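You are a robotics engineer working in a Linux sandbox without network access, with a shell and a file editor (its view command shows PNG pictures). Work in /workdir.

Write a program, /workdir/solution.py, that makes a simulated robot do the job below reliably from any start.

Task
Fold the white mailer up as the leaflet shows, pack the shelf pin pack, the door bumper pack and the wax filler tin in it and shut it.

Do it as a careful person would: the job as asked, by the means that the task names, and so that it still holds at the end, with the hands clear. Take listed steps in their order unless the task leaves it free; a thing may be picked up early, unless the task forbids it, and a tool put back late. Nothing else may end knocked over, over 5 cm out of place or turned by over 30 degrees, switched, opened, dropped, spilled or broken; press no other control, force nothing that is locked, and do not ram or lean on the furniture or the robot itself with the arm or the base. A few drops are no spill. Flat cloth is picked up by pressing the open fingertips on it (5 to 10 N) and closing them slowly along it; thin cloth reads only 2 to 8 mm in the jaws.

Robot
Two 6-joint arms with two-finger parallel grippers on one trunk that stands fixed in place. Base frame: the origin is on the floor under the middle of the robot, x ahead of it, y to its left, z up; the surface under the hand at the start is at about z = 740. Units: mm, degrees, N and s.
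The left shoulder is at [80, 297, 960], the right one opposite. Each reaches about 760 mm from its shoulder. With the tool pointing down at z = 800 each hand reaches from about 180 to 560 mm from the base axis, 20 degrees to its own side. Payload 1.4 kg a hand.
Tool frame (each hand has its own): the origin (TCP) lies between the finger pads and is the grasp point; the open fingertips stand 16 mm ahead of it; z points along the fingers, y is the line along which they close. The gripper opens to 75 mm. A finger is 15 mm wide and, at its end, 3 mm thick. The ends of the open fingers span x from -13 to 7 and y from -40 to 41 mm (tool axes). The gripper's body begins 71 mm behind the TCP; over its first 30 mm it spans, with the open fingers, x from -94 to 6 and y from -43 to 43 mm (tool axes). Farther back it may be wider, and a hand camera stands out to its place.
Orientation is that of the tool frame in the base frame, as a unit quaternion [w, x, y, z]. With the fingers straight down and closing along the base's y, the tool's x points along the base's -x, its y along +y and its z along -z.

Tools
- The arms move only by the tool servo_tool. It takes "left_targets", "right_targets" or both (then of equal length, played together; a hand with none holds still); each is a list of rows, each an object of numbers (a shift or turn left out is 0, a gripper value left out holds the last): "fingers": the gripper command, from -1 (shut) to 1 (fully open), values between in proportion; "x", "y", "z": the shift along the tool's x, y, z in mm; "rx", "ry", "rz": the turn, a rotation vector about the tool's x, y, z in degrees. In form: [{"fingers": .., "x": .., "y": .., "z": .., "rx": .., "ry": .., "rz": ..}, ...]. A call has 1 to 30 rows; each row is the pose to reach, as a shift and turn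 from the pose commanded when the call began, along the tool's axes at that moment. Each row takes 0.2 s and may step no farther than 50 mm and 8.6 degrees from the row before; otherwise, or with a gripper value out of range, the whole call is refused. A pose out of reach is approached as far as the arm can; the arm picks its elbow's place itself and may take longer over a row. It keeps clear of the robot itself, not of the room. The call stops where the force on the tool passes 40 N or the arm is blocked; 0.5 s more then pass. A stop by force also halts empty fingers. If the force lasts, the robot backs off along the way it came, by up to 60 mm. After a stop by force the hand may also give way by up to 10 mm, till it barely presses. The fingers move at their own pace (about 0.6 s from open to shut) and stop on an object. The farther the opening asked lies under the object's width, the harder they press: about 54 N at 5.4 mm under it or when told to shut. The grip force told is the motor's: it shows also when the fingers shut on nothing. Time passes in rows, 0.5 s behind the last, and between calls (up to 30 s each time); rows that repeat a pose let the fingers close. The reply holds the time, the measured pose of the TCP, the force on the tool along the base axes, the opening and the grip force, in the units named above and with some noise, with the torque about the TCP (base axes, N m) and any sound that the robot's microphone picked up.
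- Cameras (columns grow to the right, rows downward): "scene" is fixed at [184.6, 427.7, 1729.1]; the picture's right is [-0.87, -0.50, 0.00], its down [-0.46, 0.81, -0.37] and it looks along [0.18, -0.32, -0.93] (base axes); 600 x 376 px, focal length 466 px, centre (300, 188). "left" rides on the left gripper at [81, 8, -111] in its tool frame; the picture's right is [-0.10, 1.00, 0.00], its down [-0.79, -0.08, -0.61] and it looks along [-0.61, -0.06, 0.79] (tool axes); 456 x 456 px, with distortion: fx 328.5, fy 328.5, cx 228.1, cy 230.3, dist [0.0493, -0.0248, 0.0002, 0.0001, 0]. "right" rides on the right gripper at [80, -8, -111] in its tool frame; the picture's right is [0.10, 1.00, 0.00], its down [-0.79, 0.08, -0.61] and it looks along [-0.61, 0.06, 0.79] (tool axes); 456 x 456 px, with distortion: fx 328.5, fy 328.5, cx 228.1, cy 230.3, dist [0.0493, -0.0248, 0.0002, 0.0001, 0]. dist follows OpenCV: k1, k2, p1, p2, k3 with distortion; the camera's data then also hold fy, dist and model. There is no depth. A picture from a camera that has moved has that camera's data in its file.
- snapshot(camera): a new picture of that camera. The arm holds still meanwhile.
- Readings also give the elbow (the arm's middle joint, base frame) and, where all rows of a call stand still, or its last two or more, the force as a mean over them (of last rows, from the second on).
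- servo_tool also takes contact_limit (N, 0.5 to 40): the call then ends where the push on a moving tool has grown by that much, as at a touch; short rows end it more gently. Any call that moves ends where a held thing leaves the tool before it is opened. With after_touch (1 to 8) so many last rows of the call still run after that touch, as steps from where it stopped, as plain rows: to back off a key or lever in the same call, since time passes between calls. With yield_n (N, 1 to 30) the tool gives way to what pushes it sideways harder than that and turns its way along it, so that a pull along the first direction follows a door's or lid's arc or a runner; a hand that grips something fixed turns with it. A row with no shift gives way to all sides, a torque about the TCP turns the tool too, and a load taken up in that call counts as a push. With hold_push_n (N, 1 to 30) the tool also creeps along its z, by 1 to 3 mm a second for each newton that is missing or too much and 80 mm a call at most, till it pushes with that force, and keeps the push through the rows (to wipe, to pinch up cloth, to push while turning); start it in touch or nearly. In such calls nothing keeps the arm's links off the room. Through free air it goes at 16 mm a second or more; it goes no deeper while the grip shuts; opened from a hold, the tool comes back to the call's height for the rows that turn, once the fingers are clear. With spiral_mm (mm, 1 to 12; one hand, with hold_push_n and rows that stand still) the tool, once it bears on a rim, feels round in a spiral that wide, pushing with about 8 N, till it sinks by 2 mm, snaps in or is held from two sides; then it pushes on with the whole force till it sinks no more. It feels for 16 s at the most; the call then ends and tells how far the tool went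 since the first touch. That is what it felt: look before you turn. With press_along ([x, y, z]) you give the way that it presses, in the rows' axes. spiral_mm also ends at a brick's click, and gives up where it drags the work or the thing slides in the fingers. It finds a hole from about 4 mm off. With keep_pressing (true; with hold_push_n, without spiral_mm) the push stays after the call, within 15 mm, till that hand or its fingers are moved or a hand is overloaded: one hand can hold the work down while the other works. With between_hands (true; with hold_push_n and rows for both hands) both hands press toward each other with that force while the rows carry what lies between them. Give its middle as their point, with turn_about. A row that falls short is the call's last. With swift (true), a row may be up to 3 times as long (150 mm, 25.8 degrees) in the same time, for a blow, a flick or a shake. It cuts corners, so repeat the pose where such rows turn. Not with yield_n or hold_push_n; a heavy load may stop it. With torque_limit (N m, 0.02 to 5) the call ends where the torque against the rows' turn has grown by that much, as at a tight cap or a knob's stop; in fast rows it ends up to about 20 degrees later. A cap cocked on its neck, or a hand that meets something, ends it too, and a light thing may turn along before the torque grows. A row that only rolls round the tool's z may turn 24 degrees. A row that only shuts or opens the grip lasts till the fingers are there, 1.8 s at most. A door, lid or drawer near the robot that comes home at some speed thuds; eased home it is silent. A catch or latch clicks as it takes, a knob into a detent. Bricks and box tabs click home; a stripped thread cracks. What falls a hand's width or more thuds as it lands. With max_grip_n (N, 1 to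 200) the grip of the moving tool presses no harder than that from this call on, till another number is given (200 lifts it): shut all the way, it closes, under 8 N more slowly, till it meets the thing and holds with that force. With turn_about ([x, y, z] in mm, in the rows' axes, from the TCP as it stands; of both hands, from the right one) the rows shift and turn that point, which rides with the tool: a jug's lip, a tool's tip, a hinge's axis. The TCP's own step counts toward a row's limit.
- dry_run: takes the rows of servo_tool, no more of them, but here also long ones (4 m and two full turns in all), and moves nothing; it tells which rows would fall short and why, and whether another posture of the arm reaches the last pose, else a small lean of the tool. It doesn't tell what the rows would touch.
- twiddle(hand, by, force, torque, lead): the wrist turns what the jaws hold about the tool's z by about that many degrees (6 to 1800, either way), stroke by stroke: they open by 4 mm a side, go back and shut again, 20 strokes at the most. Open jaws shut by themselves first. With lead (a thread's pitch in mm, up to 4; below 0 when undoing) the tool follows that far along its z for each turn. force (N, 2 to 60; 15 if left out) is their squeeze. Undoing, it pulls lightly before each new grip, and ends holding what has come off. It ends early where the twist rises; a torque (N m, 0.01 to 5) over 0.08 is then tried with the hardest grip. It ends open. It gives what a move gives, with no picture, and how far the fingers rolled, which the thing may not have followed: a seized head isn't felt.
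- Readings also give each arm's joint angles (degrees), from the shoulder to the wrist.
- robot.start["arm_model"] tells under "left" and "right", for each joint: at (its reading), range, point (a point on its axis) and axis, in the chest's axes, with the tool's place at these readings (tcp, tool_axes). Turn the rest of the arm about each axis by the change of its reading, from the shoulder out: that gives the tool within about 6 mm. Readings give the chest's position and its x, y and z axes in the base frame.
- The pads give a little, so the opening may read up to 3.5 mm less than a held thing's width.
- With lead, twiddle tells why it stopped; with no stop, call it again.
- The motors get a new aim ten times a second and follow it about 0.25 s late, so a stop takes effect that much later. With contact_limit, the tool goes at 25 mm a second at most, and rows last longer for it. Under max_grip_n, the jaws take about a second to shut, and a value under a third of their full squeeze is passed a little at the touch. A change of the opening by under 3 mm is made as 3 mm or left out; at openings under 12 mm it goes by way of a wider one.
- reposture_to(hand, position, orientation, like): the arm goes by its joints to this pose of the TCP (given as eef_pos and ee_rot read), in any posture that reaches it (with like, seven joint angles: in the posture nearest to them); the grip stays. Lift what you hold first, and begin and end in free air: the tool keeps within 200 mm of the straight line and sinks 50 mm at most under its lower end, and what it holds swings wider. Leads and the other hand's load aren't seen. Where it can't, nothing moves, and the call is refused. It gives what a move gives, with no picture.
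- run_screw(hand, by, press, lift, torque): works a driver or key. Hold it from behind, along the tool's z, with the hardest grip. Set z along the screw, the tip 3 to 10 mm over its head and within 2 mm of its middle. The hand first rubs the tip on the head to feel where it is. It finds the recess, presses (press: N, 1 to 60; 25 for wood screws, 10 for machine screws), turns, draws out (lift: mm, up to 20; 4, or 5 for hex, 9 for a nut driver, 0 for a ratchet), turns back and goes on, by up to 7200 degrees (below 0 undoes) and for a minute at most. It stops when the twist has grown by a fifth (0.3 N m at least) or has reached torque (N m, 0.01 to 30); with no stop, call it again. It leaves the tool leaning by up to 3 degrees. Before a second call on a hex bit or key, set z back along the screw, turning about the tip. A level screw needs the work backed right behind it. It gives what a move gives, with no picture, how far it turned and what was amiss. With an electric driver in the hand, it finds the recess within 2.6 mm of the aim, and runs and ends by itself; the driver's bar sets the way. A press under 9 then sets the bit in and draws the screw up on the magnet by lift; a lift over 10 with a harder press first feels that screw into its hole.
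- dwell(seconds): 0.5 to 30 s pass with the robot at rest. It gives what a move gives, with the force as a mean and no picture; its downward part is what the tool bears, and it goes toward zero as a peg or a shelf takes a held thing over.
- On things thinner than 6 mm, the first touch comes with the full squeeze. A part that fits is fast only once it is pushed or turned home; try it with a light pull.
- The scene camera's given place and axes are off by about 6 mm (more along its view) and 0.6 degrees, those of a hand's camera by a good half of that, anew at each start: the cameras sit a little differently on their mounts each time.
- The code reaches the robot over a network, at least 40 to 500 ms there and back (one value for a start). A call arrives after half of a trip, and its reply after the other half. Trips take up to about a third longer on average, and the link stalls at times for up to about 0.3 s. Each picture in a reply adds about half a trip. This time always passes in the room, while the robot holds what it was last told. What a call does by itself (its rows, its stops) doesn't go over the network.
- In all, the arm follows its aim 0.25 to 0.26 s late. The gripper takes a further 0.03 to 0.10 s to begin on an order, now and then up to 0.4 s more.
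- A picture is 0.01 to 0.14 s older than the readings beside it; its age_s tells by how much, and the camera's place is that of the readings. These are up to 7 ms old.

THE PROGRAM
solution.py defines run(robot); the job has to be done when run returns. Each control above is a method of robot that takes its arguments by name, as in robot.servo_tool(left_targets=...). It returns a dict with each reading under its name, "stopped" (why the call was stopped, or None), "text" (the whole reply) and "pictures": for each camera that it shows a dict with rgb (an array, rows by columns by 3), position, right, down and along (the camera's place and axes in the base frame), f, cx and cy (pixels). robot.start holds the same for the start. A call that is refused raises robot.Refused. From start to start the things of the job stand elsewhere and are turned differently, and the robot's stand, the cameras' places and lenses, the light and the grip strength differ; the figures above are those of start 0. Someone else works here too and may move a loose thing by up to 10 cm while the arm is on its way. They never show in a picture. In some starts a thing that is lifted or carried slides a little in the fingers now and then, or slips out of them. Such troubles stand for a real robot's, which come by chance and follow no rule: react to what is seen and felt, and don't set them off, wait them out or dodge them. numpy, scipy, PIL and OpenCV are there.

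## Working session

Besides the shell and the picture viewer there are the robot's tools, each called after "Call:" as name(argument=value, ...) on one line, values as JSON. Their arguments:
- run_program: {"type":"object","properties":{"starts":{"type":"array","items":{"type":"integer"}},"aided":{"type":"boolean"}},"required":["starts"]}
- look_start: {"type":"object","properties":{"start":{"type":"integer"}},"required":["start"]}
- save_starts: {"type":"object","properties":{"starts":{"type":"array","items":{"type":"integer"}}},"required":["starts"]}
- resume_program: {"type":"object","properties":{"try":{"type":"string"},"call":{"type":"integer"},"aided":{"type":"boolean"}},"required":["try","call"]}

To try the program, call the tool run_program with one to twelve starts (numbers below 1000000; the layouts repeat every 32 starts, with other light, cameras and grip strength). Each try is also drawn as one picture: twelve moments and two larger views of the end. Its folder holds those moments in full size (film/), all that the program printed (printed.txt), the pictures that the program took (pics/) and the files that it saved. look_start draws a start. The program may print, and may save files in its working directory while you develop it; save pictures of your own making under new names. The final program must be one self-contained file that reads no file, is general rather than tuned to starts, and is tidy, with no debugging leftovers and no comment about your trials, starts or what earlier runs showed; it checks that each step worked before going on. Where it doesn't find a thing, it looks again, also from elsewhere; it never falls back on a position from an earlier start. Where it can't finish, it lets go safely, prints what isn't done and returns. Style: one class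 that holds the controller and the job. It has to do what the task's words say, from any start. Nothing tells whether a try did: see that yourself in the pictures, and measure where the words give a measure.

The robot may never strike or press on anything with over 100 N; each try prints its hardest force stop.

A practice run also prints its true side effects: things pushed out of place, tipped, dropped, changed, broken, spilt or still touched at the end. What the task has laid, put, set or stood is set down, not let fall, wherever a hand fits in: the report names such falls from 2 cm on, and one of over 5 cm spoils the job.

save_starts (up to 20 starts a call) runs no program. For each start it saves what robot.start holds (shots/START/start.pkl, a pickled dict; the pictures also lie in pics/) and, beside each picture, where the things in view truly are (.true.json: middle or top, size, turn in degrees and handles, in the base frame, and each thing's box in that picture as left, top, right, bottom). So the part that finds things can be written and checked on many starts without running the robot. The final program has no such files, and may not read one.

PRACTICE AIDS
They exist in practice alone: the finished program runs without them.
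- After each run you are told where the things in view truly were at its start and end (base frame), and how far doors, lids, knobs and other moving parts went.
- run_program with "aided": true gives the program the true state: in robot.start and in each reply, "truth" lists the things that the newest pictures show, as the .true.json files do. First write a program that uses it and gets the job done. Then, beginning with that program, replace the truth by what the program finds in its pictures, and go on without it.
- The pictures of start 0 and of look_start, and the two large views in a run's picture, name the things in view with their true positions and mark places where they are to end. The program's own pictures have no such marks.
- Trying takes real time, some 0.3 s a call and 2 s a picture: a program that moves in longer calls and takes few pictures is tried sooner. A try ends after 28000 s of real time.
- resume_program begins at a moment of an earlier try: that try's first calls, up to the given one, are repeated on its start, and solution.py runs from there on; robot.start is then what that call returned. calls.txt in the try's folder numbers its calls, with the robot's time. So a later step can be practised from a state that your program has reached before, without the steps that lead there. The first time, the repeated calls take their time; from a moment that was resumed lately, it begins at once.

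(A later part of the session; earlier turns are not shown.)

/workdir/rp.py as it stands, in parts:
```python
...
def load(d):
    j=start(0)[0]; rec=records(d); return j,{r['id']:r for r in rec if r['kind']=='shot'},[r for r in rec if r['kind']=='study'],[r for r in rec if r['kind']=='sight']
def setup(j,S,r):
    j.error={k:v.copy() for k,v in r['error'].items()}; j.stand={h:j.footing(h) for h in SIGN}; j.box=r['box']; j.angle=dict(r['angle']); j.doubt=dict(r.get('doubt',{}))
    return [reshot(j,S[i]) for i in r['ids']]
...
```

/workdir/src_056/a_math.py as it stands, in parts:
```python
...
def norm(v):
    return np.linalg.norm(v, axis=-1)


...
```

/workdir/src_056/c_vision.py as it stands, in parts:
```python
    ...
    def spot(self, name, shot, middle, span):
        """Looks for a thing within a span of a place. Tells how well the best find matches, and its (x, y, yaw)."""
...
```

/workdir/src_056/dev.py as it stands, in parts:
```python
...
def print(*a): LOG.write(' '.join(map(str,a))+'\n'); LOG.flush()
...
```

View /workdir/v/a.png

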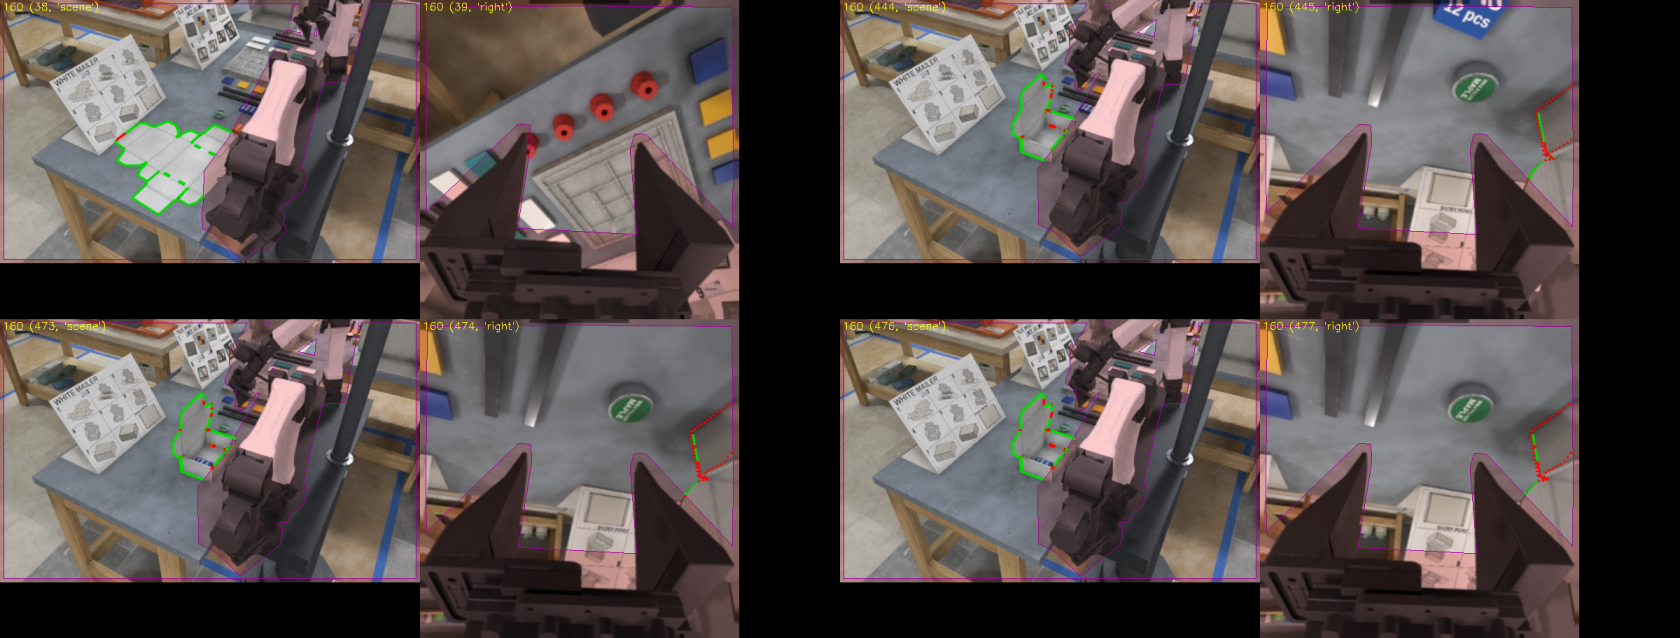

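```bash
cd /workdir && cat > t57.py <<'E'
# scores of true finds and of the best false find in each picture of global sightings
from rp import *
import itertools
T_=[];F_=[]
for run in sys.argv[1:]:
  for d in sorted(glob.glob(f'runs/{run}*')):
    try: j,S,T,G=load(d[5:])
    except Exception as e: print(d,e); continue
    n=d.split('start')[1]
    for r in [r for r in G if r['span']>100 and r['truth']][:12]:
        shots=setup(j,S,r); t=np.array(r['truth']['centre'][:2])+(0 if r['bias'] is None else r['bias'][:2])
        for s in shots:
            sc,p=j.spot(r['name'],s,np.array(r['middle']),r['span'])
            if p is None: continue
            (T_ if norm(np.array(p[:2])-t)<30 else F_).append((round(float(sc),2),r['name'][:1],s.camera[0],n,s.id[0],round(p[0]),round(p[1])))
for k in 'sdw':
    for c in 'sr':
        a=[x[0] for x in T_ if x[1]==k and x[2]==c]; print(k,c,len(a),np.percentile(a,[0,5,15,30,50,90]).round(2).tolist())
print(sorted(F_,reverse=True)[:25])
E
time python3 t57.py 055 056; python3 - <<'E'
import json,glob,numpy as np
P=[]
for f in glob.glob('/workdir/shots/*/pics/*scene*.true.json')+glob.glob('/workdir/shots/*/*scene*.true.json'):
    d=json.load(open(f)); d=d if isinstance(d,list) else d.get('things',d)
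    for t in d:
        if t['name'] in('shelf pin pack','door bumper pack','wax filler tin'): P.append(t['centre'][:2])
P=np.array(P); print(len(P),P.min(0),P.max(0))
E
```

```text
s s 55 [0.16, 0.22, 0.29, 0.42, 0.45, 0.52]
s r 46 [0.09, 0.15, 0.21, 0.35, 0.46, 0.61]
d s 50 [0.21, 0.52, 0.61, 0.65, 0.67, 0.69]
d r 48 [0.12, 0.2, 0.25, 0.31, 0.43, 0.65]
w s 47 [0.21, 0.31, 0.52, 0.56, 0.59, 0.63]
w r 22 [0.21, 0.21, 0.28, 0.63, 0.66, 0.72]
[(0.7, 'd', 'r', '155', 31, 220, -317), (0.64, 'd', 's', '144', 425, 220, -66), (0.64, 'd', 'r', '168', 40, 220, -368), (0.62, 'd', 'r', '184', 39, 217, -364), (0.62, 'd', 'r', '170', 40, 221, -381), (0.62, 'd', 'r', '147', 37, 258, -328), (0.62, 'd', 'r', '140', 33, 220, -305), (0.61, 'd', 's', '161', 38, 213, -379), (0.61, 'd', 'r', '167', 40, 211, -330), (0.61, 'd', 'r', '156', 35, 221, -354), (0.6, 'd', 'r', '143', 35, 257, -296), (0.59, 'd', 's', '184', 431, 228, 29), (0.59, 'd', 's', '167', 452, 222, -6), (0.59, 'd', 's', '167', 443, 222, -7), (0.59, 'd', 's', '167', 428, 223, -6), (0.59, 'd', 's', '161', 535, 212, -381), (0.59, 'd', 's', '155', 398, 225, -56), (0.59, 'd', 's', '155', 40, 225, -56), (0.59, 'd', 'r', '157', 35, 265, -280), (0.59, 'd', 'r', '156', 39, 211, -385), (0.59, 'd', 'r', '146', 37, 258, -314), (0.58, 'd', 's', '167', 440, 222, -6), (0.58, 'd', 's', '167', 431, 221, -6), (0.58, 'd', 's', '161', 524, 211, -381), (0.58, 'd', 's', '156', 34, 187, 232)]
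95 [ 235. -257.] [756.  47.]
real	2m44.006s
user	2m39.027s
sys	0m5.887s
```

```bash
cd /workdir && sed -i "s|    n=d.split('start')\[1\]|    n=d.split('start')[1]; import re; m=re.search(r'edge (\\\\d+)',open(d+'/log.txt').read())\n    if not m: continue\n    near=int(m[1])|; s|shots=setup(j,S,r); t=|shots=setup(j,S,r); j.near=near; t=|" t57.py && python3 t57.py 055 056
```

```text
s s 56 [0.16, 0.22, 0.3, 0.42, 0.45, 0.52]
s r 47 [0.09, 0.14, 0.21, 0.35, 0.46, 0.61]
d s 62 [0.16, 0.27, 0.41, 0.6, 0.66, 0.69]
d r 49 [0.06, 0.15, 0.25, 0.3, 0.42, 0.64]
w s 47 [0.21, 0.31, 0.52, 0.56, 0.59, 0.63]
w r 22 [0.21, 0.21, 0.28, 0.63, 0.66, 0.72]
[(0.34, 'd', 's', '161', 524, 492, -375), (0.34, 'd', 's', '161', 473, 487, -375), (0.31, 'd', 's', '160', 444, 553, -359), (0.18, 'd', 's', '161', 535, 491, -378), (0.18, 'd', 'r', '173', 40, 513, -393), (0.13, 'd', 'r', '147', 37, 540, -398), (0.12, 'd', 'r', '162', 39, 487, -347), (0.09, 'd', 's', '157', 472, 796, -323), (0.05, 'd', 'r', '160', 47, 427, -279), (0.04, 'd', 'r', '160', 445, 428, -280), (0.03, 'd', 's', '160', 46, 429, -290), (0.02, 'd', 'r', '160', 39, 353, -424), (0.02, 'd', 'r', '143', 35, 424, -402), (0.01, 'd', 'r', '159', 35, 377, -402)]
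```

```bash
cd /workdir && cat > moved.py <<'E'
# when did other things move? moved.py RUN [starts]
import sys,glob,pickle,numpy as np
for d in sorted(glob.glob(f'runs/{sys.argv[1]}_*')):
    if sys.argv[2:] and d.split('start')[1] not in sys.argv[2:]: continue
    f=open(d+'/rec.pkl','rb'); last={}
    while 1:
        try: r=pickle.load(f)
        except EOFError: break
        if r['kind']!='shot': continue
        for k,t in r['truth'].items():
            if isinstance(t,dict) and k not in('shelf pin pack','door bumper pack','wax filler tin') and 'centre' in t:
                p=np.array([*t['centre'],t.get('yaw',0)])
                if k in last and abs(p-last[k][1]).max()>2.5: print(d[-4:],k,last[k][0],last[k][1],'->',r['id'],p)
                last[k]=(r['id'][0],p)
E
python3 moved.py 056 | head -30; python3 moved.py 055 | head
```

```text
t156 blue square tile 3 [ 569. -450.  745.  -90.] -> (5, 'left') [ 335. -450.  745.  -90.]
t156 spin cap 3 [ 320. -611.  755.    0.] -> (5, 'left') [ 320. -545.  755.    0.]
t156 spin cap 5 [ 320. -545.  755.    0.] -> (7, 'left') [ 320. -611.  755.    0.]
t156 yellow square tile 5 [ 491. -450.  745.  -90.] -> (7, 'left') [ 413. -450.  745.  -90.]
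t156 spin cap 13 [ 320. -611.  755.    0.] -> (15, 'left') [ 320. -545.  755.    0.]
t156 spin cap 15 [ 320. -545.  755.    0.] -> (17, 'left') [ 320. -611.  755.    0.]
t156 blue square tile 17 [ 335. -450.  745.  -90.] -> (21, 'right') [ 569. -450.  745.  -90.]
t156 yellow square tile 17 [ 413. -450.  745.  -90.] -> (21, 'right') [ 491. -450.  745.  -90.]
t156 black liner 17 [ 450. -335.  747.    0.] -> (21, 'right') [ 450. -380.  747.    0.]
t156 black liner 25 [ 450. -380.  747.    0.] -> (27, 'right') [ 450. -335.  747.    0.]
t156 black liner 67 [ 450. -335.  747.    0.] -> (71, 'scene') [ 450. -380.  747.    0.]
t156 spin cap 72 [ 320. -611.  755.    0.] -> (83, 'scene') [ 320. -545.  755.    0.]
t156 black liner 123 [ 450. -380.  747.    0.] -> (128, 'scene') [ 450. -335.  747.    0.]
t156 blue square tile 153 [ 569. -450.  745.  -90.] -> (159, 'scene') [ 335. -450.  745.  -90.]
t156 yellow square tile 173 [ 491. -450.  745.  -90.] -> (176, 'scene') [ 413. -450.  745.  -90.]
t156 spin cap 177 [ 320. -545.  755.    0.] -> (191, 'scene') [ 320. -611.  755.    0.]
t156 spin cap 213 [ 320. -611.  755.    0.] -> (225, 'scene') [ 320. -545.  755.    0.]
t156 black liner 365 [ 450. -335.  747.    0.] -> (392, 'scene') [ 450. -380.  747.    0.]
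t156 yellow square tile 395 [ 413. -450.  745.  -90.] -> (397, 'right') [ 491. -450.  745.  -90.]
t156 blue square tile 414 [ 335. -450.  745.  -90.] -> (418, 'right') [ 569. -450.  745.  -90.]
t156 blue square tile 418 [ 569. -450.  745.  -90.] -> (425, 'scene') [ 335. -450.  745.  -90.]
t156 blue square tile 445 [ 335. -450.  745.  -90.] -> (449, 'right') [ 569. -450.  745.  -90.]
t156 blue square tile 449 [ 569. -450.  745.  -90.] -> (457, 'scene') [ 335. -450.  745.  -90.]
t156 black liner 471 [ 450. -380.  747.    0.] -> (478, 'scene') [ 450. -335.  747.    0.]
t156 blue square tile 500 [ 335. -450.  745.  -90.] -> (505, 'scene') [ 569. -450.  745.  -90.]
t156 spin cap 500 [ 320. -545.  755.    0.] -> (505, 'scene') [ 320. -611.  755.    0.]
t156 spin cap 506 [ 320. -611.  755.    0.] -> (513, 'scene') [ 320. -545.  755.    0.]
t156 spin cap 560 [ 320. -545.  755.    0.] -> (573, 'scene') [ 320. -611.  755.    0.]
t158 blue square tile 3 [ 519. -400.  745.  -90.] -> (5, 'left') [ 285. -400.  745.  -90.]
t158 yellow square tile 15 [ 441. -400.  745.  -90.] -> (17, 'left') [ 363. -400.  745.  -90.]
t140 black liner 0 [ 450. -185.  747.    0.] -> (2, 'scene') [ 450. -230.  747.    0.]
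t140 black liner 4 [ 450. -230.  747.    0.] -> (6, 'left') [ 450. -185.  747.    0.]
t140 yellow square tile 4 [ 491. -300.  745.  -90.] -> (6, 'left') [ 413. -300.  745.  -90.]
t140 yellow square tile 14 [ 413. -300.  745.  -90.] -> (18, 'right') [ 491. -300.  745.  -90.]
t140 black liner 20 [ 450. -185.  747.    0.] -> (22, 'right') [ 450. -230.  747.    0.]
t140 black liner 26 [ 450. -230.  747.    0.] -> (28, 'right') [ 450. -185.  747.    0.]
t140 black liner 28 [ 450. -185.  747.    0.] -> (31, 'scene') [ 450. -230.  747.    0.]
t140 black liner 33 [ 450. -230.  747.    0.] -> (35, 'right') [ 450. -185.  747.    0.]
t140 black liner 35 [ 450. -185.  747.    0.] -> (42, 'scene') [ 450. -230.  747.    0.]
t140 black liner 63 [ 450. -230.  747.    0.] -> (66, 'scene') [ 450. -185.  747.    0.]Traceback (most recent call last):
  File "/workdir/moved.py", line 13, in <module>
    if k in last and abs(p-last[k][1]).max()>2.5: print(d[-4:],k,last[k][0],last[k][1],'->',r['id'],p)
                                                  ~~~~~^^^^^^^^^^^^^^^^^^^^^^^^^^^^^^^^^^^^^^^^^^^^^^^
BrokenPipeError: [Errno 32] Broken pipe
Traceback (most recent call last):
  File "/workdir/moved.py", line 13, in <module>
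    if k in last and abs(p-last[k][1]).max()>2.5: print(d[-4:],k,last[k][0],last[k][1],'->',r['id'],p)
                                                  ~~~~~^^^^^^^^^^^^^^^^^^^^^^^^^^^^^^^^^^^^^^^^^^^^^^^
BrokenPipeError: [Errno 32] Broken pipe
```

```bash
cd /workdir && python3 - <<'E'
import pickle,numpy as np
f=open('runs/056_start161/rec.pkl','rb'); seen=set()
while 1:
    try: r=pickle.load(f)
    except EOFError: break
    if r['kind']!='shot': continue
    for k,t in r['truth'].items():
        if 'yellow' in k:
            p=(*t['centre'],t.get('yaw',0))
            if p not in seen: seen.add(p); print(r['id'],k,p)
E
ls runs/056_start161; sed -n '/== pack/,/== wings/p' runs/056_start161/log.txt | cut -c1-140 | head -50
```

```text
(3, 'scene') yellow square tile (491.0, -350.0, 745.0, -90.0)
(476, 'right') yellow square tile (413.0, -350.0, 745.0, -90.0)
(535, 'scene') yellow square tile (474.0, -341.0, 745.0, -113.0)
calls.txt
film
film.png
log.txt
pics
printed.txt
rec.pkl
solution.py
states.pkl
== pack [468] t=942
[472] look step_pack 0.70 e[ 2.2 -2.8  0.5] rt=80(-4~0) ri=100(+5~0)  B(387,127,-90,0) ri:95
[474] sight shel [ 645. -107.   20.] e[-16.  -3.  -8.]
[474] sight door [ 549. -136.   18.] e[-5. -0. -3.]
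[474] sight wax  [ 350. -133.    0.] e[-0.  3. -0.]
[474] fetch shelf pin pack to (np.float64(515.0), np.float64(-56.0)) by [] 
[476] sight shel [ 656. -105.   26.] e[-5. -1. -2.]
[479] sight shel [ 645. -105.   20.] e[-16.  -1.  -8.]
[479] fetch shelf pin pack to (np.float64(515.0), np.float64(-56.0)) by [] 
[481] sight shel [ 653. -103.   26.] e[-8.  1. -2.]
[483] hooked r [242 296 20] e[0 7 6] F[-1 0 6] g0.0/0
[484] drawn r [186 162 19] e[-6 3 5] F[0 4 5] g0.0/0
[489] sight shel [553. -66.  28.] e[-6.  1.  0.]
[489] fetch shelf pin pack to (np.float64(465.0), np.float64(-96.0)) by [] 
[491] sight shel [557. -65.  28.] e[-2.  2.  0.]
[493] hooked r [179 197 14] e[-1 6 0] F[-2 3 6] g0.0/0
[494] drawn r [209 98 12] e[0 -5 -2] F[-1 3 3] g0.0/0
[499] sight shel [458. -98.  30.] e[-2. -0.  1.]
[499] shelf pin pack (-60, 30) 
[501] sight shel [ 459. -100.   28.] e[-1. -2. -1.]
[506] gripped r [218 63 1] e[1 -3 -4] F[1 -2 0] g44.1/13
[509] look pack 0.78 rt=80(-4~0) ri=100(+5~0) 
[515] down r [-37 8 10] e[5 3 -2] F[1 -1 1] g44.1/12
[518] sight shel [407. 160.  88.] e[13.  1. -2.]
   items shel [-35.   8.  12.] -180 t0 door [277. 142.   8.] 155 t0 wax  [260. -36.   9.] 153 t0
[520] fetch door bumper pack to (np.float64(505.0), np.float64(-156.0)) by [] 
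[522] sight door [ 528. -148.   64.] e[-0.  5. -1.]
[525] sight door [ 492. -375.   26.] e[ -36. -222.  -39.]
[525] door bumper pack (116, 24) 
[527] sight door [ 490. -378.    2.] e[ -38. -225.  -63.]
[532] gripped r [504 94 1] e[-2 -4 -4] F[0 -1 0] g0.1/0
[536] sight door NONE 
[539] sight door [ 539. -155.  138.] e[11. -2. 73.]
[539] door bumper pack (228, 24) 
[541] sight door [ 528. -150.   66.] e[-0.  3.  1.]
[546] gripped r [279 141 4] e[3 0 -1] F[0 1 2] g41.2/12
[549] look pack 0.75 rt=80(-4~0) ri=100(+5~0) 
[555] down r [28 -16 10] e[4 3 0] F[0 0 0] g41.2/11 B(387,127,-90,2)
[558] sight door [373.  93.   0.] e[-0.  4.  1.]
   items shel [-35.   8.  12.] -180 t0 door [ 35. -13.  11.] -91 t0 wax  [260. -36.   9.] 153 t0
[560] wax filler tin (np.float64(-150.0639919043407), 36)  B(387,127,-90,0)
[562] sight wax  [ 348. -134.    0.] e[-2.  2. -0.]
[567] gripped r [256 -39 1] e[2 -2 -4] F[0 0 2] g47.3/13
[570] look pack 0.76 rt=80(-4~0) ri=100(+5~0) 
[576] down r [36 38 15] e[0 2 5] F[0 0 1] g47.3/13 B(389,127,-89,1)
[579] sight wax  [432.  86.   0.] e[ 5.  1. -0.]
   items shel [-35.   7.  12.] 179 t0 door [ 35. -14.  11.] -91 t0 wax  [38. 36. 12.] 122 t0
== wings [581] t=1150
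```

```bash
cd /workdir && grep -H -E 'TROUBLE|!!' runs/05[456]_*/log.txt | grep -v -E 'click|left the tool|injected' | sed 's|runs/||; s|/log.txt||; s|start||; s|the commanded pose.*@|@|; s|(the readings.*@|@|' | cut -c1-190; sed -n 1150,1153p runs/056_start161/solution.py; sed -n 1193p runs/056_start161/solution.py
```

```text
054_101:  [608] TROUBLE the lid does not stay shut @ step_lid:1726
054_102:  [587] TROUBLE the lid does not stay shut @ step_lid:1726
054_102:  [614] !! stopped in row 17 (left hand): the force on the tool passed its limit  
054_102:  [614] TROUBLE stopped in row 17 (left hand): the force on the tool passed its limit at 40 N @ travel:571 approach:792 step_lid:1713
054_102:  [667] TROUBLE the lid does not stay shut @ step_lid:1726
054_107:  [580] TROUBLE the lid flap is not to be seen @ measure:783 step_lid:1723
054_107:  [646] TROUBLE the lid flap is not to be seen @ measure:783 step_lid:1723
054_107:  [698] TROUBLE the lid flap is not to be seen @ measure:783 step_lid:1723
054_110:  [117] !! stopped in row 11 (left hand): the force on the tool passed its limit  
054_110:  [117] TROUBLE stopped in row 11 (left hand): the force on the tool passed its limit at 40 N @ pinch_up:1109 crease:1124 stand_up:1146 step_front:1354
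054_110:  [350] TROUBLE the right back ear flap takes no crease @ crease:1125 stand_up:1146 step_back_ears:1385
054_110:  [741] TROUBLE the lid does not stay shut @ step_lid:1726
054_113:  [645] TROUBLE the lid does not stay shut @ step_lid:1726
054_117:  [559] TROUBLE left hand out of reach, approached as far as the arm can: row 3 (row 3: the arm would meet the robot's body; s @ press:518 pin:1598 step_wings:1631
054_117:  [625] TROUBLE left hand out of reach, approached as far as the arm can: row 3 (row 3: the arm would meet the robot's body; s @ press:518 pin:1598 step_wings:1631
054_117:  [669] TROUBLE left hand out of reach, approached as far as the arm can: row 2 (row 2: the arm would meet the robot's body; s @ press:518 pin:1598 step_wings:1631
054_118:  [576] TROUBLE the lid does not stay shut @ step_lid:1726
054_122:  [578] TROUBLE the lid does not stay shut @ step_lid:1726
054_123:  [50] !! stopped in row 10 (right hand): the arm was blocked (hand on something 
054_123:  [62] !! stopped in row 5 (right hand): the arm was blocked (hand on something  
054_125:  [143] TROUBLE there is no room to fold the blank @ step_clear:1342
054_125:  [267] TROUBLE there is no room to fold the blank @ step_clear:1342
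054_125:  [377] !! stopped in row 4 (right hand): the force on the tool passed its limit  
054_125:  [1087] TROUBLE the mailer is not to be seen @ study:763 study:1856 look:745 measure:776 step_lid:1723
054_125:  [1140] TROUBLE the lid flap is not to be seen @ measure:783 step_lid:1723
054_125:  [1173] TROUBLE the left hand cannot reach [627. -24. 890.] @ solve:412 travel:567 approach:792 step_lid:1713
054_99:  [570] TROUBLE the lid does not stay shut @ step_lid:1726
055_147:  [73] !! stopped in row 7 (right hand): the force on the tool passed its limit  
055_155:  [48] !! stopped in row 10 (right hand): the arm was blocked (hand on something 
055_155:  [60] !! stopped in row 4 (right hand): the arm was blocked (hand on something  
055_156:  [410] TROUBLE the mailer is not to be seen @ study:776 study:1914 look:757 pack:1616 step_pack:1638
055_156:  [428] TROUBLE the mailer is not to be seen @ study:776 study:1914 look:757 recover:1812
055_156:  [434] TROUBLE the mailer is not to be seen @ study:776 study:1914 look:757 recover:1812
055_157:  [78] !! stopped in row 8 (right hand): the force on the tool passed its limit  
055_157:  [209] !! stopped in row 1 (left hand): the force on the tool passed its limit a 
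055_157:  [209] TROUBLE stopped in row 1 (left hand): the force on the tool passed its limit at 40 N @ pinch_up:1127 crease:1146 step_crease_sides:1413
055_158:  [34] TROUBLE the mailer is not to be seen @ study:776 study:1914 calibrate:890 calibrate:1935 step_calibrate:1348
055_158:  [57] TROUBLE the mailer is not to be seen @ study:776 study:1914 calibrate:890 calibrate:1935 step_calibrate:1348
055_158:  [64] TROUBLE the mailer is not to be seen @ study:776 study:1914 calibrate:890 calibrate:1935 step_calibrate:1348
055_159:  [385] TROUBLE the mailer is not to be seen @ study:776 study:1914 look:757 roll_side:1275 step_right_side:1449
056_161:  [86] !! stopped in row 1 (left hand): the force on the tool passed its limit a 
056_161:  [86] TROUBLE stopped in row 1 (left hand): the force on the tool passed its limit at 40 N @ pinch_up:1152 crease:1163 stand_up:1185 step_front:1404
056_161:  [337] !! stopped in row 21 (left hand): the arm was blocked; the commanded pose 
056_161:  [337] TROUBLE stopped in row 21 (left hand): the arm was blocked; @ stand_up:1193 step_back_ears:1435
056_161:  [693] TROUBLE the mailer is not to be seen @ study:790 study:1935 look:771 recover:1833
056_161:  [707] TROUBLE the mailer is not to be seen @ study:790 study:1935 look:771 recover:1833
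056_167:  [61] !! stopped in row 7 (right hand): the arm was blocked (hand on something  
056_168:  [61] !! stopped in row 9 (right hand): the arm was blocked (hand on something  
056_168:  [73] !! stopped in row 7 (right hand): the arm was blocked (hand on something  
056_168:  [85] !! stopped in row 4 (right hand): the arm was blocked (hand on something  
056_170:  [51] !! stopped in row 7 (right hand): the force on the tool passed its limit  
056_170:  [65] !! stopped in row 2 (right hand): the force on the tool passed its limit  
056_170:  [91] !! stopped in row 6 (right hand): the force on the tool passed its limit  
056_170:  [628] TROUBLE the mailer is not to be seen @ study:790 study:1935 look:771 recover:1833
056_170:  [643] TROUBLE the mailer is not to be seen @ study:790 study:1935 look:771 recover:1833
        self.dwell(3)
        free = min(74, width + 12)
        self.move(hand, at(tilt, free), gap=75, force=(0, 0, -4), wait=1)
        self.move(hand, [at(tilt, free, 8), at(tilt / 2, free, 14), at(0, free, 18)], force=(0, 0, 0))
            self.move(hand, [H @ ry(-a) @ held for a in np.linspace(self.angle[name], top, 20)], force=(0, 0, -4), wait=1)
```

```bash
cd /workdir && for s in 170 168; do sed -n '/== turn/,/== front/p' runs/056_start$s/log.txt | cut -c1-150; done; sed -n '50,53p' runs/056_start170/calls.txt | cut -c1-250; cat runs/056_start170/printed.txt | head
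```

```text
== turn [40] t=66
[44] look drag 0.91 
[47] dragged 1/17/17 [401.3 127.4 -95.5] l [-5 93 3] e[-5 -2 1] F[4 1 6] g0.0/0 B(403,122,-94,0)
[47] dragged r [188 -27 2] e[-12 3 0] F[4 -1 6] g0.2/0
[48] dragged 4/17/17 [400.2 150.  -80.5] l [-6 97 3] e[-6 2 1] F[5 1 6] g0.0/0 B(407,154,-86,0)
[48] dragged r [188 -11 3] e[-12 19 1] F[1 -3 2] g0.0/0
[49] dragged 7/17/17 [404.9 150.  -57.8] l [-5 98 3] e[-5 3 1] F[5 1 4] g0.0/0 B(407,169,-76,0)
[49] dragged r [199 -18 3] e[-1 12 1] F[-2 -3 4] g0.0/0
[50] dragged 10/17/17 [407.1 150.  -35.2] l [-6 99 3] e[-6 4 1] F[4 0 8] g0.0/0 B(396,180,-66,0)
[50] dragged r [195 -34 1] e[-5 -4 -1] F[-4 -9 10] g0.2/1
  [51] !! stopped in row 7 (right hand): the force on the tool passed its limit  
[56] look drag 0.79  B(380,188,-65,0)
[60] look drag 0.92 
[63] dragged 1/9/9 [394.2 174.5 -42.7] l [-7 94 3] e[-7 -1 1] F[5 -1 9] g0.0/0 B(379,193,-56,0)
[63] dragged r [120 -101 0] e[-5 -6 -2] F[-6 -6 10] g0.4/2
[64] dragged 4/9/9 [407.9 159.8 -20.1] l [-6 95 2] e[-6 0 0] F[5 2 7] g0.0/0 B(364,196,-55,0)
[64] dragged r [59 -129 -2] e[-66 -34 -4] F[-20 -13 29] g1.3/7
  [65] !! stopped in row 2 (right hand): the force on the tool passed its limit  
[70] look drag 0.74  B(363,194,-53,0)
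[74] look drag 0.88 
[77] dragged 1/8/8 [396.5 175.6 -32.8] l [3 103 3] e[3 8 1] F[-2 -4 8] g0.2/0 B(390,191,-45,0)
[77] dragged r [130 -92 0] e[5 3 -2] F[-8 -7 10] g0.0/42
[78] dragged 4/8/8 [409.1 156.4 -12. ] l [-8 88 2] e[-8 -7 0] F[4 0 8] g0.0/0 B(388,165,-27,0)
[78] dragged r [138 -91 3] e[13 4 1] F[-6 -1 6] g0.0/42
[79] dragged 7/8/8 [410. 150.  -5.] l [-8 89 2] e[-8 -6 0] F[3 1 8] g0.0/0 B(387,158,-22,0)
[79] dragged r [139 -91 4] e[14 4 2] F[-3 -2 4] g0.0/42
[84] look drag 0.93  B(384,158,-22,0)
[88] look drag 0.92 
  [91] !! stopped in row 6 (right hand): the force on the tool passed its limit  
[96] look drag 0.92  B(393,156,-18,0)
[100] look drag 0.90 
[103] dragged 1/3/3 [410. 150.  -5.] l [-8 90 2] e[-8 -5 0] F[4 0 7] g0.0/0 B(402,151,-8,0)
[103] dragged r [125 -95 3] e[0 0 1] F[-7 -2 9] g0.0/0
[108] look drag 0.95 
== front [110] t=161
== turn [40] t=59
[44] look drag 0.97 
[47] dragged 1/10/10 [544.9 150.   23.5] l [65 191 3] e[5 6 1] F[-4 -2 8] g0.0/0 B(553,154,24,0)
[47] dragged r [-59 -15 3] e[1 15 1] F[-2 -3 5] g0.0/0
[48] dragged 4/10/10 [477.4 150.    9.2] l [53 190 2] e[-7 5 0] F[4 0 8] g0.0/0 B(517,151,20,0)
[48] dragged r [-66 -25 2] e[-6 5 0] F[5 0 6] g0.0/0
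[49] dragged 7/10/10 [410. 150.  -5.] l [52 185 2] e[-8 0 0] F[3 4 8] g0.0/0 B(475,139,13,0)
[49] dragged r [-67 -32 2] e[-7 -2 0] F[4 1 6] g0.0/0
[54] look drag 0.79 e[ 2.2  0.1 -0.6] 
[58] look drag 0.94 
  [61] !! stopped in row 9 (right hand): the arm was blocked (hand on something  
[66] look drag 0.94  B(449,149,7,0)
[70] look drag 0.90 e[ 2.   0.8 -0.2] 
  [73] !! stopped in row 7 (right hand): the arm was blocked (hand on something  
[78] look drag 0.93 e[ 2.3  0.9 -0.3]  B(433,155,3,0)
[82] look drag 0.90 
  [85] !! stopped in row 4 (right hand): the arm was blocked (hand on something  
[90] look drag 0.94 e[2.2 1.5 0.2]  B(425,156,0,0)
== front [92] t=120
50 92.1 s servo_tool
51 94.1 s servo_tool
52 95.2 s servo_tool
53 96.7 s servo_tool
```

```bash
cd /workdir && cat src/a_math.py | sed -n 1,213p
```

```text
"""Folds a roll-end mailer from its flat blank, packs three things in it and shuts it.

Units are mm, degrees and N. The box frame stands on the table under the middle of the
mailer's floor, with +y toward the lid; its +x side is called right. A hinge frame has x
along the unfolded flap, y along the crease and z toward the inside of the box.
"""
import re
from contextlib import suppress
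from itertools import islice, product
from types import SimpleNamespace

import cv2
import numpy as np
from scipy.spatial.transform import Rotation

L, R = 'left', 'right'
SIGN = {L: 1, R: -1}
TABLE = 740.0
TIP = np.array([2.5, 0.0, 16.0])                    # middle between the fingertips, tool frame
PALM = np.array([6.0, 0.0, -71.0])                  # front edge of the gripper's body
LIMITS = np.array([[-148, 173], [-88, 118], [2, 175], [-88, 88], [2, 178], [-118, 118]], float)
BACKLASH = np.array([0.14, 0.05, 0, 0.05, 0.08, 0.05])   # how far each joint trails its motor ...
STICTION = np.array([0.38, 0.9, 0.7, 0.5, 0.28, 0.42]) + BACKLASH      # ... and its aim
GEARING = np.array([0.993] * 5 + [1])                    # degrees that a joint turns for each that is read
HOME = np.array([20, 40, 70, 60, 90, 0.0])               # a posture in the middle of the work
STIFFNESS = np.array([80.0, 80, 80, 10, 10, 10])         # N m per radian
DOWN = np.diag([-1.0, 1, -1])
PINS, BUMPERS, TIN = 'shelf pin pack', 'door bumper pack', 'wax filler tin'
SIZES = {PINS: (45, 70, 18), BUMPERS: (42, 60, 17), TIN: (48, 48, 18)}
HUES = {PINS: (133, 15), BUMPERS: (309, 19), TIN: (220, 22)}     # direction of log(red, blue over green), and leeway
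BERTHS = {PINS: (-42, 0, -90, (28, 32), -9),        # place in the box, the hand's heading there, how far it may
          BUMPERS: (28, -19, 0, (18, 36), -3),      # lean that way, and its tilt away from the nearest wall
          TIN: (36, 29, -90, (40, 40), 3)}


def sin(a):
    return np.sin(np.radians(a))


def cos(a):
    return np.cos(np.radians(a))


def wrap(a):
    return (a + 180) % 360 - 180


def norm(v):
    return np.linalg.norm(v, axis=-1)


def heading(v):
    return np.degrees(np.arctan2(v[1], v[0]))


def pose(rot=np.eye(3), p=(0, 0, 0)):
    T = np.eye(4)
    T[:3, :3], T[:3, 3] = rot, p
    return T


def shift(x=0, y=0, z=0):
    return pose(p=(x, y, z))


def rx(a):
    return pose([[1, 0, 0], [0, cos(a), -sin(a)], [0, sin(a), cos(a)]])


def ry(a):
    return pose([[cos(a), 0, sin(a)], [0, 1, 0], [-sin(a), 0, cos(a)]])


def rz(a):
    return pose([[cos(a), -sin(a), 0], [sin(a), cos(a), 0], [0, 0, 1]])


def turn(v):
    return pose(Rotation.from_rotvec(np.radians(v)).as_matrix())


def awry(error):
    """The pose for a shift and a turn, given as six numbers."""
    return shift(*error[:3]) @ turn(error[3:6])


def turn_of(T):
    return np.degrees(Rotation.from_matrix(T[:3, :3]).as_rotvec())


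def inv(T):
    return pose(T[:3, :3].T, -T[:3, :3].T @ T[:3, 3])


def apply(T, p):
    return np.asarray(p, float) @ T[:3, :3].T + T[:3, 3]


def blend(A, B, t):
    """The tool pose a share t of the way from A to B, with the fingertips going straight."""
    T = A @ turn(t * turn_of(inv(A) @ B))
    return shift(*((1 - t) * apply(A, TIP) + t * apply(B, TIP) - apply(T, TIP))) @ T


def flat(x, y, yaw):
    return shift(x, y, TABLE) @ rz(yaw)


def unflat(T):
    return np.array([T[0, 3], T[1, 3], heading(T[:3, 0])])


def tool(camera, lean=0, toward=0):
    """Tool pose with the fingertips at the origin, pointing down, the camera at heading
    `camera`; its body then leans by `lean` to the heading `toward`."""
    return rz(toward) @ ry(lean) @ rz(camera - toward - 180) @ pose(DOWN) @ shift(*-TIP)


def links(hand, q):
    """Frames of the six joints and of the tool."""
    s = SIGN[hand]
    steps = [shift(60, 300 * s, 960) @ rz(-s * q[0]), shift(20) @ ry(q[1]),
             shift(z=264) @ ry(q[2] - 90), shift(245, 0, 60) @ ry(q[3] - 90),
             shift(z=-74) @ rx(s * (q[4] - 90)), rz(s * q[5]) @ pose(DOWN), shift(44, 0, 166.3)]
    frames = [steps[0]]
    for step in steps[1:]:
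        frames.append(frames[-1] @ step)
    return frames


def forward(hand, q):
    return links(hand, q)[-1]


def inverse(hand, T):
    """Joint angles for a tool pose, and how much room is left till the arm is stretched out."""
    s = SIGN[hand]
    w = apply(T, [-44, 0, -166.3]) - [60, 300 * s, 960]
    azimuth = heading(w)
    local = rz(-azimuth) @ T
    yaw = np.degrees(np.arcsin(np.clip(local[1, 2], -1, 1)))
    pitch = heading([-local[2, 2], -local[0, 2]])
    roll = heading((rx(-yaw) @ ry(-pitch) @ local @ pose(DOWN))[:3, 0])
    out, up = norm(w[:2]) - 20 + 74 * sin(pitch), w[2] + 74 * cos(pitch)
    upper, fore, span = 264, np.hypot(245, 60), np.hypot(out, up)
    inner = np.clip((upper ** 2 + span ** 2 - fore ** 2) / (2 * upper * span), -1, 1)
    bend = np.clip((span ** 2 - upper ** 2 - fore ** 2) / (2 * upper * fore), -1, 1)
    shoulder = heading([up, out]) - np.degrees(np.arccos(inner))
    elbow = np.degrees(np.arccos(bend)) + heading([245, 60])
    q = np.array([-s * azimuth, shoulder, elbow, pitch - shoulder - elbow + 180, 90 + s * yaw, s * roll])
    return q, (upper + fore - span) / 2


def jacobian(hand, q, point):
    """Metres that a point of the tool moves per radian of each joint."""
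    s, F = SIGN[hand], links(hand, q)
    axes = [-s * F[0][:3, 2], F[1][:3, 1], F[2][:3, 1], F[3][:3, 1], s * F[4][:3, 0], -s * F[5][:3, 2]]
    return np.cross(axes, apply(F[6], point) - [f[:3, 3] for f in F[:6]]).T / 1000


def spheres(hand, F):
    """Middles and radii of balls that roughly cover the hand, its camera and the forearm with link frames F."""
    middles = list(apply(F[6], [[0, 0, 0], [81, 8 * SIGN[hand], -111], [-44, 0, -60], [-44, 0, -120]]))
    middles += [F[4][:3, 3], F[3][:3, 3], (F[2][:3, 3] + F[3][:3, 3]) / 2]
    return np.array(middles), np.array([20, 30, 62, 55, 48, 45, 45])


def headroom(T):
    """How high the gripper's body and its camera stay over the table."""
    corners = [(x, y, -71) for x in (-94, 6) for y in (-43, 43)] + [(102, y, z) for y in (-29, 29) for z in (-99, -129)]
    return apply(T, corners)[:, 2].min() - TABLE


def clearance(q):
    """Least gap between the two arms, and between either and the robot's own bench or shoulders."""
    balls = [spheres(hand, links(hand, angles)) for hand, angles in q.items()]
    gaps = [(np.hypot(np.maximum(p[:, 0] - 165, 0), np.maximum(p[:, 2] - 845, 0)) - r).min() for p, r in balls]
    gaps += [(np.hypot(p[:4, 0] - 60, abs(p[:4, 1]) - 300) - r[:4] - 55).min() for p, r in balls]
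    if len(balls) == 2:
        (a, ra), (b, rb) = balls
        gaps.append((norm(a[:, None] - b) - ra[:, None] - rb).min())
    return min(gaps)


def build_panels():
    """name: (parent, hinge frame in the parent's frame, outline in its own frame)."""
    def mirrored(half):
        return half + [(x, -y) for x, y in half[::-1]]

    def sided(points, s):
        return [(x, s * y) for x, y in points][::s]

    ear = [(0, 2.6), (55.9, 3.4), (55.9, 46.7), (31.5, 60.2), (0, 62.4)]
    wing = [(0, 1.6), (18.7, 7.6), (28.7, 15.6), (38.7, 27.1), (55.5, 52.8), (55.5, 92.8), (0, 112.6)]
    panels = {
        'floor': (None, shift(z=1.5), mirrored([(-93.2, -61.5), (93.2, -61.5)])),
        'front': ('floor', shift(y=-61.5) @ rz(-90),
                  mirrored([(0, -90), (64.3, -90), (64.3, -11.2), (56.4, -7.9), (53.1, -0.1)])),
        'back': ('floor', shift(y=61.5) @ rz(90), mirrored([(0, -90), (64.9, -90)])),
        'lid': ('back', shift(64.9), mirrored([(0, -81.3), (119.9, -81.3)])),
        'tuck': ('lid', shift(119.9), mirrored([(0, -77), (36.7, -76.2), (51, -70.3), (56.9, -56)]))}
    for side, s in ((R, 1), (L, -1)):
        panels[side + ' outer'] = ('floor', shift(93.2 * s) @ rz(90 - 90 * s), mirrored([(0, -62.7), (65, -62.7)]))
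        panels[side + ' top'] = (side + ' outer', shift(65), mirrored([(0, -58.7), (6.8, -58.7)]))
        panels[side + ' inner'] = (side + ' top', shift(6.8), mirrored([(0, -58.6), (61.5, -55.7)]))
        panels[side + ' front ear'] = ('front', shift(y=90 * s) @ rz(90 * s), sided(ear, -s))
        panels[side + ' back ear'] = ('back', shift(y=-90 * s) @ rz(-90 * s), sided(ear, s))
        panels[side + ' wing'] = ('lid', shift(y=-81.3 * s) @ rz(-90 * s), sided(wing, s))
    return panels


PANELS = build_panels()
```

```bash
cd /workdir && cat src/a_sight.py; cat mk.py; cat ed.py
```

```text
NAMES = list(PANELS)
WOBBLE = np.array([0.7, 0.7, 0.7, 0.12, 0.12, 0.12])       # how far a camera may be off in any one picture


def lineage(name):
    """A panel and all that it hangs on."""
    return [name] + lineage(PANELS[name][0]) if name else []


def unfolded(name):
    """A panel's frame in the flat blank."""
    return unfolded(PANELS[name][0]) @ PANELS[name][1] if name else np.eye(4)


def build_blank():
    """A map of the flat blank that holds each panel's number, and points along the panels' rims:
    the number, the place, the outward direction and whether the card is cut there."""
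    chart, rims = np.full((900, 1000), -1, np.int32), []
    outlines = [(k, apply(unfolded(name), np.c_[o, np.zeros(len(o))])) for k, (name, (_, _, o)) in enumerate(PANELS.items())]
    slots = [(0, np.array([(x + a, y + b, 1.5) for a, b in ((-2.1, -12.2), (-2.1, 12.2), (2.1, 12.2), (2.1, -12.2))]))
             for x in (-85.9, 85.9) for y in (-32.2, 32.2)]
    for i, (k, outline) in enumerate(outlines + slots):
        cv2.fillPoly(chart, [(outline[:, :2] * 2 + (500, 270)).round().astype(np.int32)], k if i < len(outlines) else -1)
        sense = np.sign(cv2.contourArea(outline[:, :2].astype(np.float32), True)) * (1 if i < len(outlines) else -1)
        for a, b in zip(outline, np.roll(outline, -1, 0)):
            n = int(norm(b - a) / 5)
            rims += [(k, a + (b - a) * (j + 0.5) / n, sense * np.cross(b - a, (0, 0, 1)) / norm(b - a)) for j in range(n)]
    owner, place, outward = map(np.array, zip(*rims))
    return chart, SimpleNamespace(owner=owner, place=place, outward=outward, cut=charted(chart, place + outward) < 0)


def charted(chart, p):
    column, row = np.clip(p[..., 0] * 2 + 500.5, 0, 999), np.clip(p[..., 1] * 2 + 270.5, 0, 899)
    return chart[row.astype(int), column.astype(int)]


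CHART, RIMS = build_blank()
UNFOLD = np.array([inv(unfolded(name)) for name in NAMES])
CARRIES = {name: np.array([name in lineage(other) for other in NAMES]) for name in NAMES}


def unit(v):
    return v / np.maximum(norm(v), 1e-9)[..., None]


def dot(a, b):
    return (a * b).sum(-1)


def cuboid(xs, ys, zs):
    return list(product(xs, ys, zs))


def arm_parts(F, gap):
    """Corners of convex parts that cover the arm with link frames F, the fingers and their body last."""
    fingers = [cuboid((-3, 8), (s * (gap / 2 - 1), s * (gap / 2 + 4)), [17])
               + cuboid((-45, 8), (s * (gap / 2 - 1), s * (gap / 2 + 30)), [-71]) for s in (1, -1)]
    parts = [(1, cuboid((-45, 45), (-45, 45), (-60, 300))), (2, cuboid((-40, 275), (-36, 36), (0, 92))),
             (3, cuboid((-40, 85), (-38, 38), (-108, 30))), (6, cuboid((-82, -6), (-38, 38), (-200, -100))),
             (6, cuboid((0, 106), (-30, 30), (-135, -92))), (6, cuboid((-94, 9), (-55, 55), (-101, -62)))]
    return [apply(F[k], corners) for k, corners in parts + [(6, finger) for finger in fingers]]


def pixels(shot, camera, points):
    """Where points lie in a picture, and how far before the camera."""
    p = apply(inv(camera), points)
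    return p[..., :2] / np.maximum(p[..., 2:], 8) * shot.f + shot.centre, p[..., 2]


def pierce(frames, eye, points):
    """For each panel and point: how far before the point the line of sight meets that panel."""
    back = np.linalg.inv(frames)
    origin = back[:, None, :3, :3] @ eye + back[:, None, :3, 3] - (0, 0, 1.5)
    ray = (points - eye) @ back[:, :3, :3].transpose(0, 2, 1)
    t = -origin[..., 2] / np.where(abs(ray[..., 2]) < 1e-6, 1e-6, ray[..., 2])
    met = (charted(CHART, origin + t[..., None] * ray) == np.arange(len(frames))[:, None]) & (t > 0)
    return np.where(met, (1 - t) * norm(points - eye), -np.inf)


def visible_edges(frames, shot, camera):
    """Points of the mailer at which a picture should step from bright to dark: their panels, their
    places, and the pixels that each moves toward the dark side per mm in space."""
    eye, n = camera[:3, 3], len(RIMS.owner)
    owner, cut, side = np.tile(RIMS.owner, 2), np.tile(RIMS.cut, 2), np.repeat([1.0, -1.0], n)
    turned = frames[owner, :3, :3]
    place = dot(turned, np.tile(RIMS.place, (2, 1))[:, None]) + frames[owner, :3, 3]
    outward, face = dot(turned, np.tile(RIMS.outward, (2, 1))[:, None]), turned[:, :, 2] * side[:, None]
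    place += 1.5 * face * cut[:, None]
    uv, depth = pixels(shot, camera, place)
    across = unit(np.cross(place - eye, np.cross(face, outward)))
    dark = cut * (dot(eye - place, outward) > 0) * 3 * abs(dot(across, face)) * shot.f / np.maximum(depth, 1)
    facing = dot(unit(eye - place), face) > np.where(cut, 0, np.where(owner, 0.22, 1))     # creases show less well
    band = dark > np.where(facing, 1.5, 0.6)            # the dark cut face shows; a narrow one only before other card
    across *= np.sign(dot(across, np.where(band[:, None], -face, outward)))[:, None]
    place += 1.5 * across * ~cut[:, None]
    keep = (band | facing) & (depth > 30) & (uv > 0).all(1) & (uv < shot.size).all(1)
    owner, place, across, band, dark, depth, cut = (a[keep] for a in (owner, place, across, band, dark, depth, cut))
    hits = pierce(frames, eye, place + across * np.where(cut, 0.8, 2)[:, None])
    hits[owner, np.arange(len(owner))] = -np.inf
    nearest = hits.max(0)
    keep = np.where(band, (nearest < 3) & ((dark > 1.5) | (nearest > -1e6)), nearest < -1e6)
    slope = across * (shot.f / depth / norm(across @ camera[:3, :2]))[:, None]
    return owner[keep], place[keep], slope[keep]


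def steps_near(shot, uv, way, reach):
    """The four best steps from bright to dark along a line through each point: how many pixels
    off they lie, and how clear they are, from 0 to 1."""
    run = np.arange(-reach - 2, reach + 3)
    spots = (uv[:, None] + way[:, None] * run[:, None]).astype(np.float32)
    aside = (way[:, None, ::-1] * (1.2, -1.2)).astype(np.float32)
    level = sum(cv2.remap(shot.light, spots + k * aside, None, cv2.INTER_LINEAR, borderMode=cv2.BORDER_REPLICATE)
                for k in (-1, 0, 1)) / 3
    fall = level[:, :-2] - level[:, 2:]
    before, here, after = fall[:, :-2], fall[:, 1:-1], fall[:, 2:]
    free = cv2.remap(shot.free, spots, None, cv2.INTER_NEAREST)[:, 2:-2]
    clear = np.clip((here - 0.04) / 0.2, 0, 1) * (here >= before) * (here > after) * free
    off = run[2:-2] + np.clip(0.5 * (before - after) / np.minimum(before - 2 * here + after, -1e-6), -0.5, 0.5)
    best = np.argsort(-clear * (1 + here / 10 - abs(off) / reach / 2), 1)[:, :4]
    return np.take_along_axis(off, best, 1), np.take_along_axis(clear, best, 1), free[:, reach] > 0


def outline_of(name, yaw):
    """A thing's outline about its middle."""
    width, length, _ = SIZES[name]
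    if name == TIN:
        return width / 2 * np.c_[cos(np.arange(0, 360, 15)), sin(np.arange(0, 360, 15))]
    return np.array([(-1, -1), (1, -1), (1, 1), (-1, 1)]) * (width / 2, length / 2) @ rz(-yaw)[:2, :2]


def room_at(place, outlines):
    """How far a place on the table lies from the nearest of some outlines."""
    return min(-cv2.pointPolygonTest(outline, (float(place[0]), float(place[1])), True) for outline in outlines)


class Trouble(Exception):
    """A step cannot be carried out or did not work."""


# mk.py [first [until [try [statename]]]] [-v]: build dev solution.py ; -v = no fixing by truth
import sys,glob,pickle,os
a=[x for x in sys.argv[1:] if x[:1]!='-']+['']*4
src=''.join(open(f).read() for f in sorted(glob.glob('src/[a-f]_*.py')))
if '-f' in sys.argv:
    import re
    src=re.sub(r'^ *self\.(note\(|report\(|troubled\().*\n','',src,flags=re.M).replace('''Refused) as trouble:
                if tries''','''Refused):
                if tries''')
    open('solution.py','w').write(src); sys.exit()
st=None
if a[2]:
    d=glob.glob(f'runs/{a[2]}*')[0]; st=pickle.load(open(d+'/states.pkl','rb'))[a[3] or a[0]]; print('resume',os.path.basename(d),'call',pickle.loads(st)['n'])
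open('solution.py','w').write(src+f'\nSTATE={st!r}\nFIRST={a[0]!r}\nUNTIL={a[1]!r}\nFIX=False\n'+open('src/dev.py').read()+''.join(open(f'ex/{x[2:]}.py').read() for x in sys.argv if x[:2]=='-x'))
A,B,C,D,E,F,V=['/workdir/src/'+x for x in('a_math.py','b_motion.py','c_vision.py','d_steps.py','e_pack.py','f_lid.py','dev.py')]
def sub(f,a,b):
    s=open(f).read(); assert s.count(a)==1,(f,s.count(a),a); open(f,'w').write(s.replace(a,b))
def cut(f,a,b,new):
    s=open(f).read(); assert s.count(a)==1,(f,a); i=s.index(a); k=s.index(b,i) if b else len(s); open(f,'w').write(s[:i]+new+s[k:])
```

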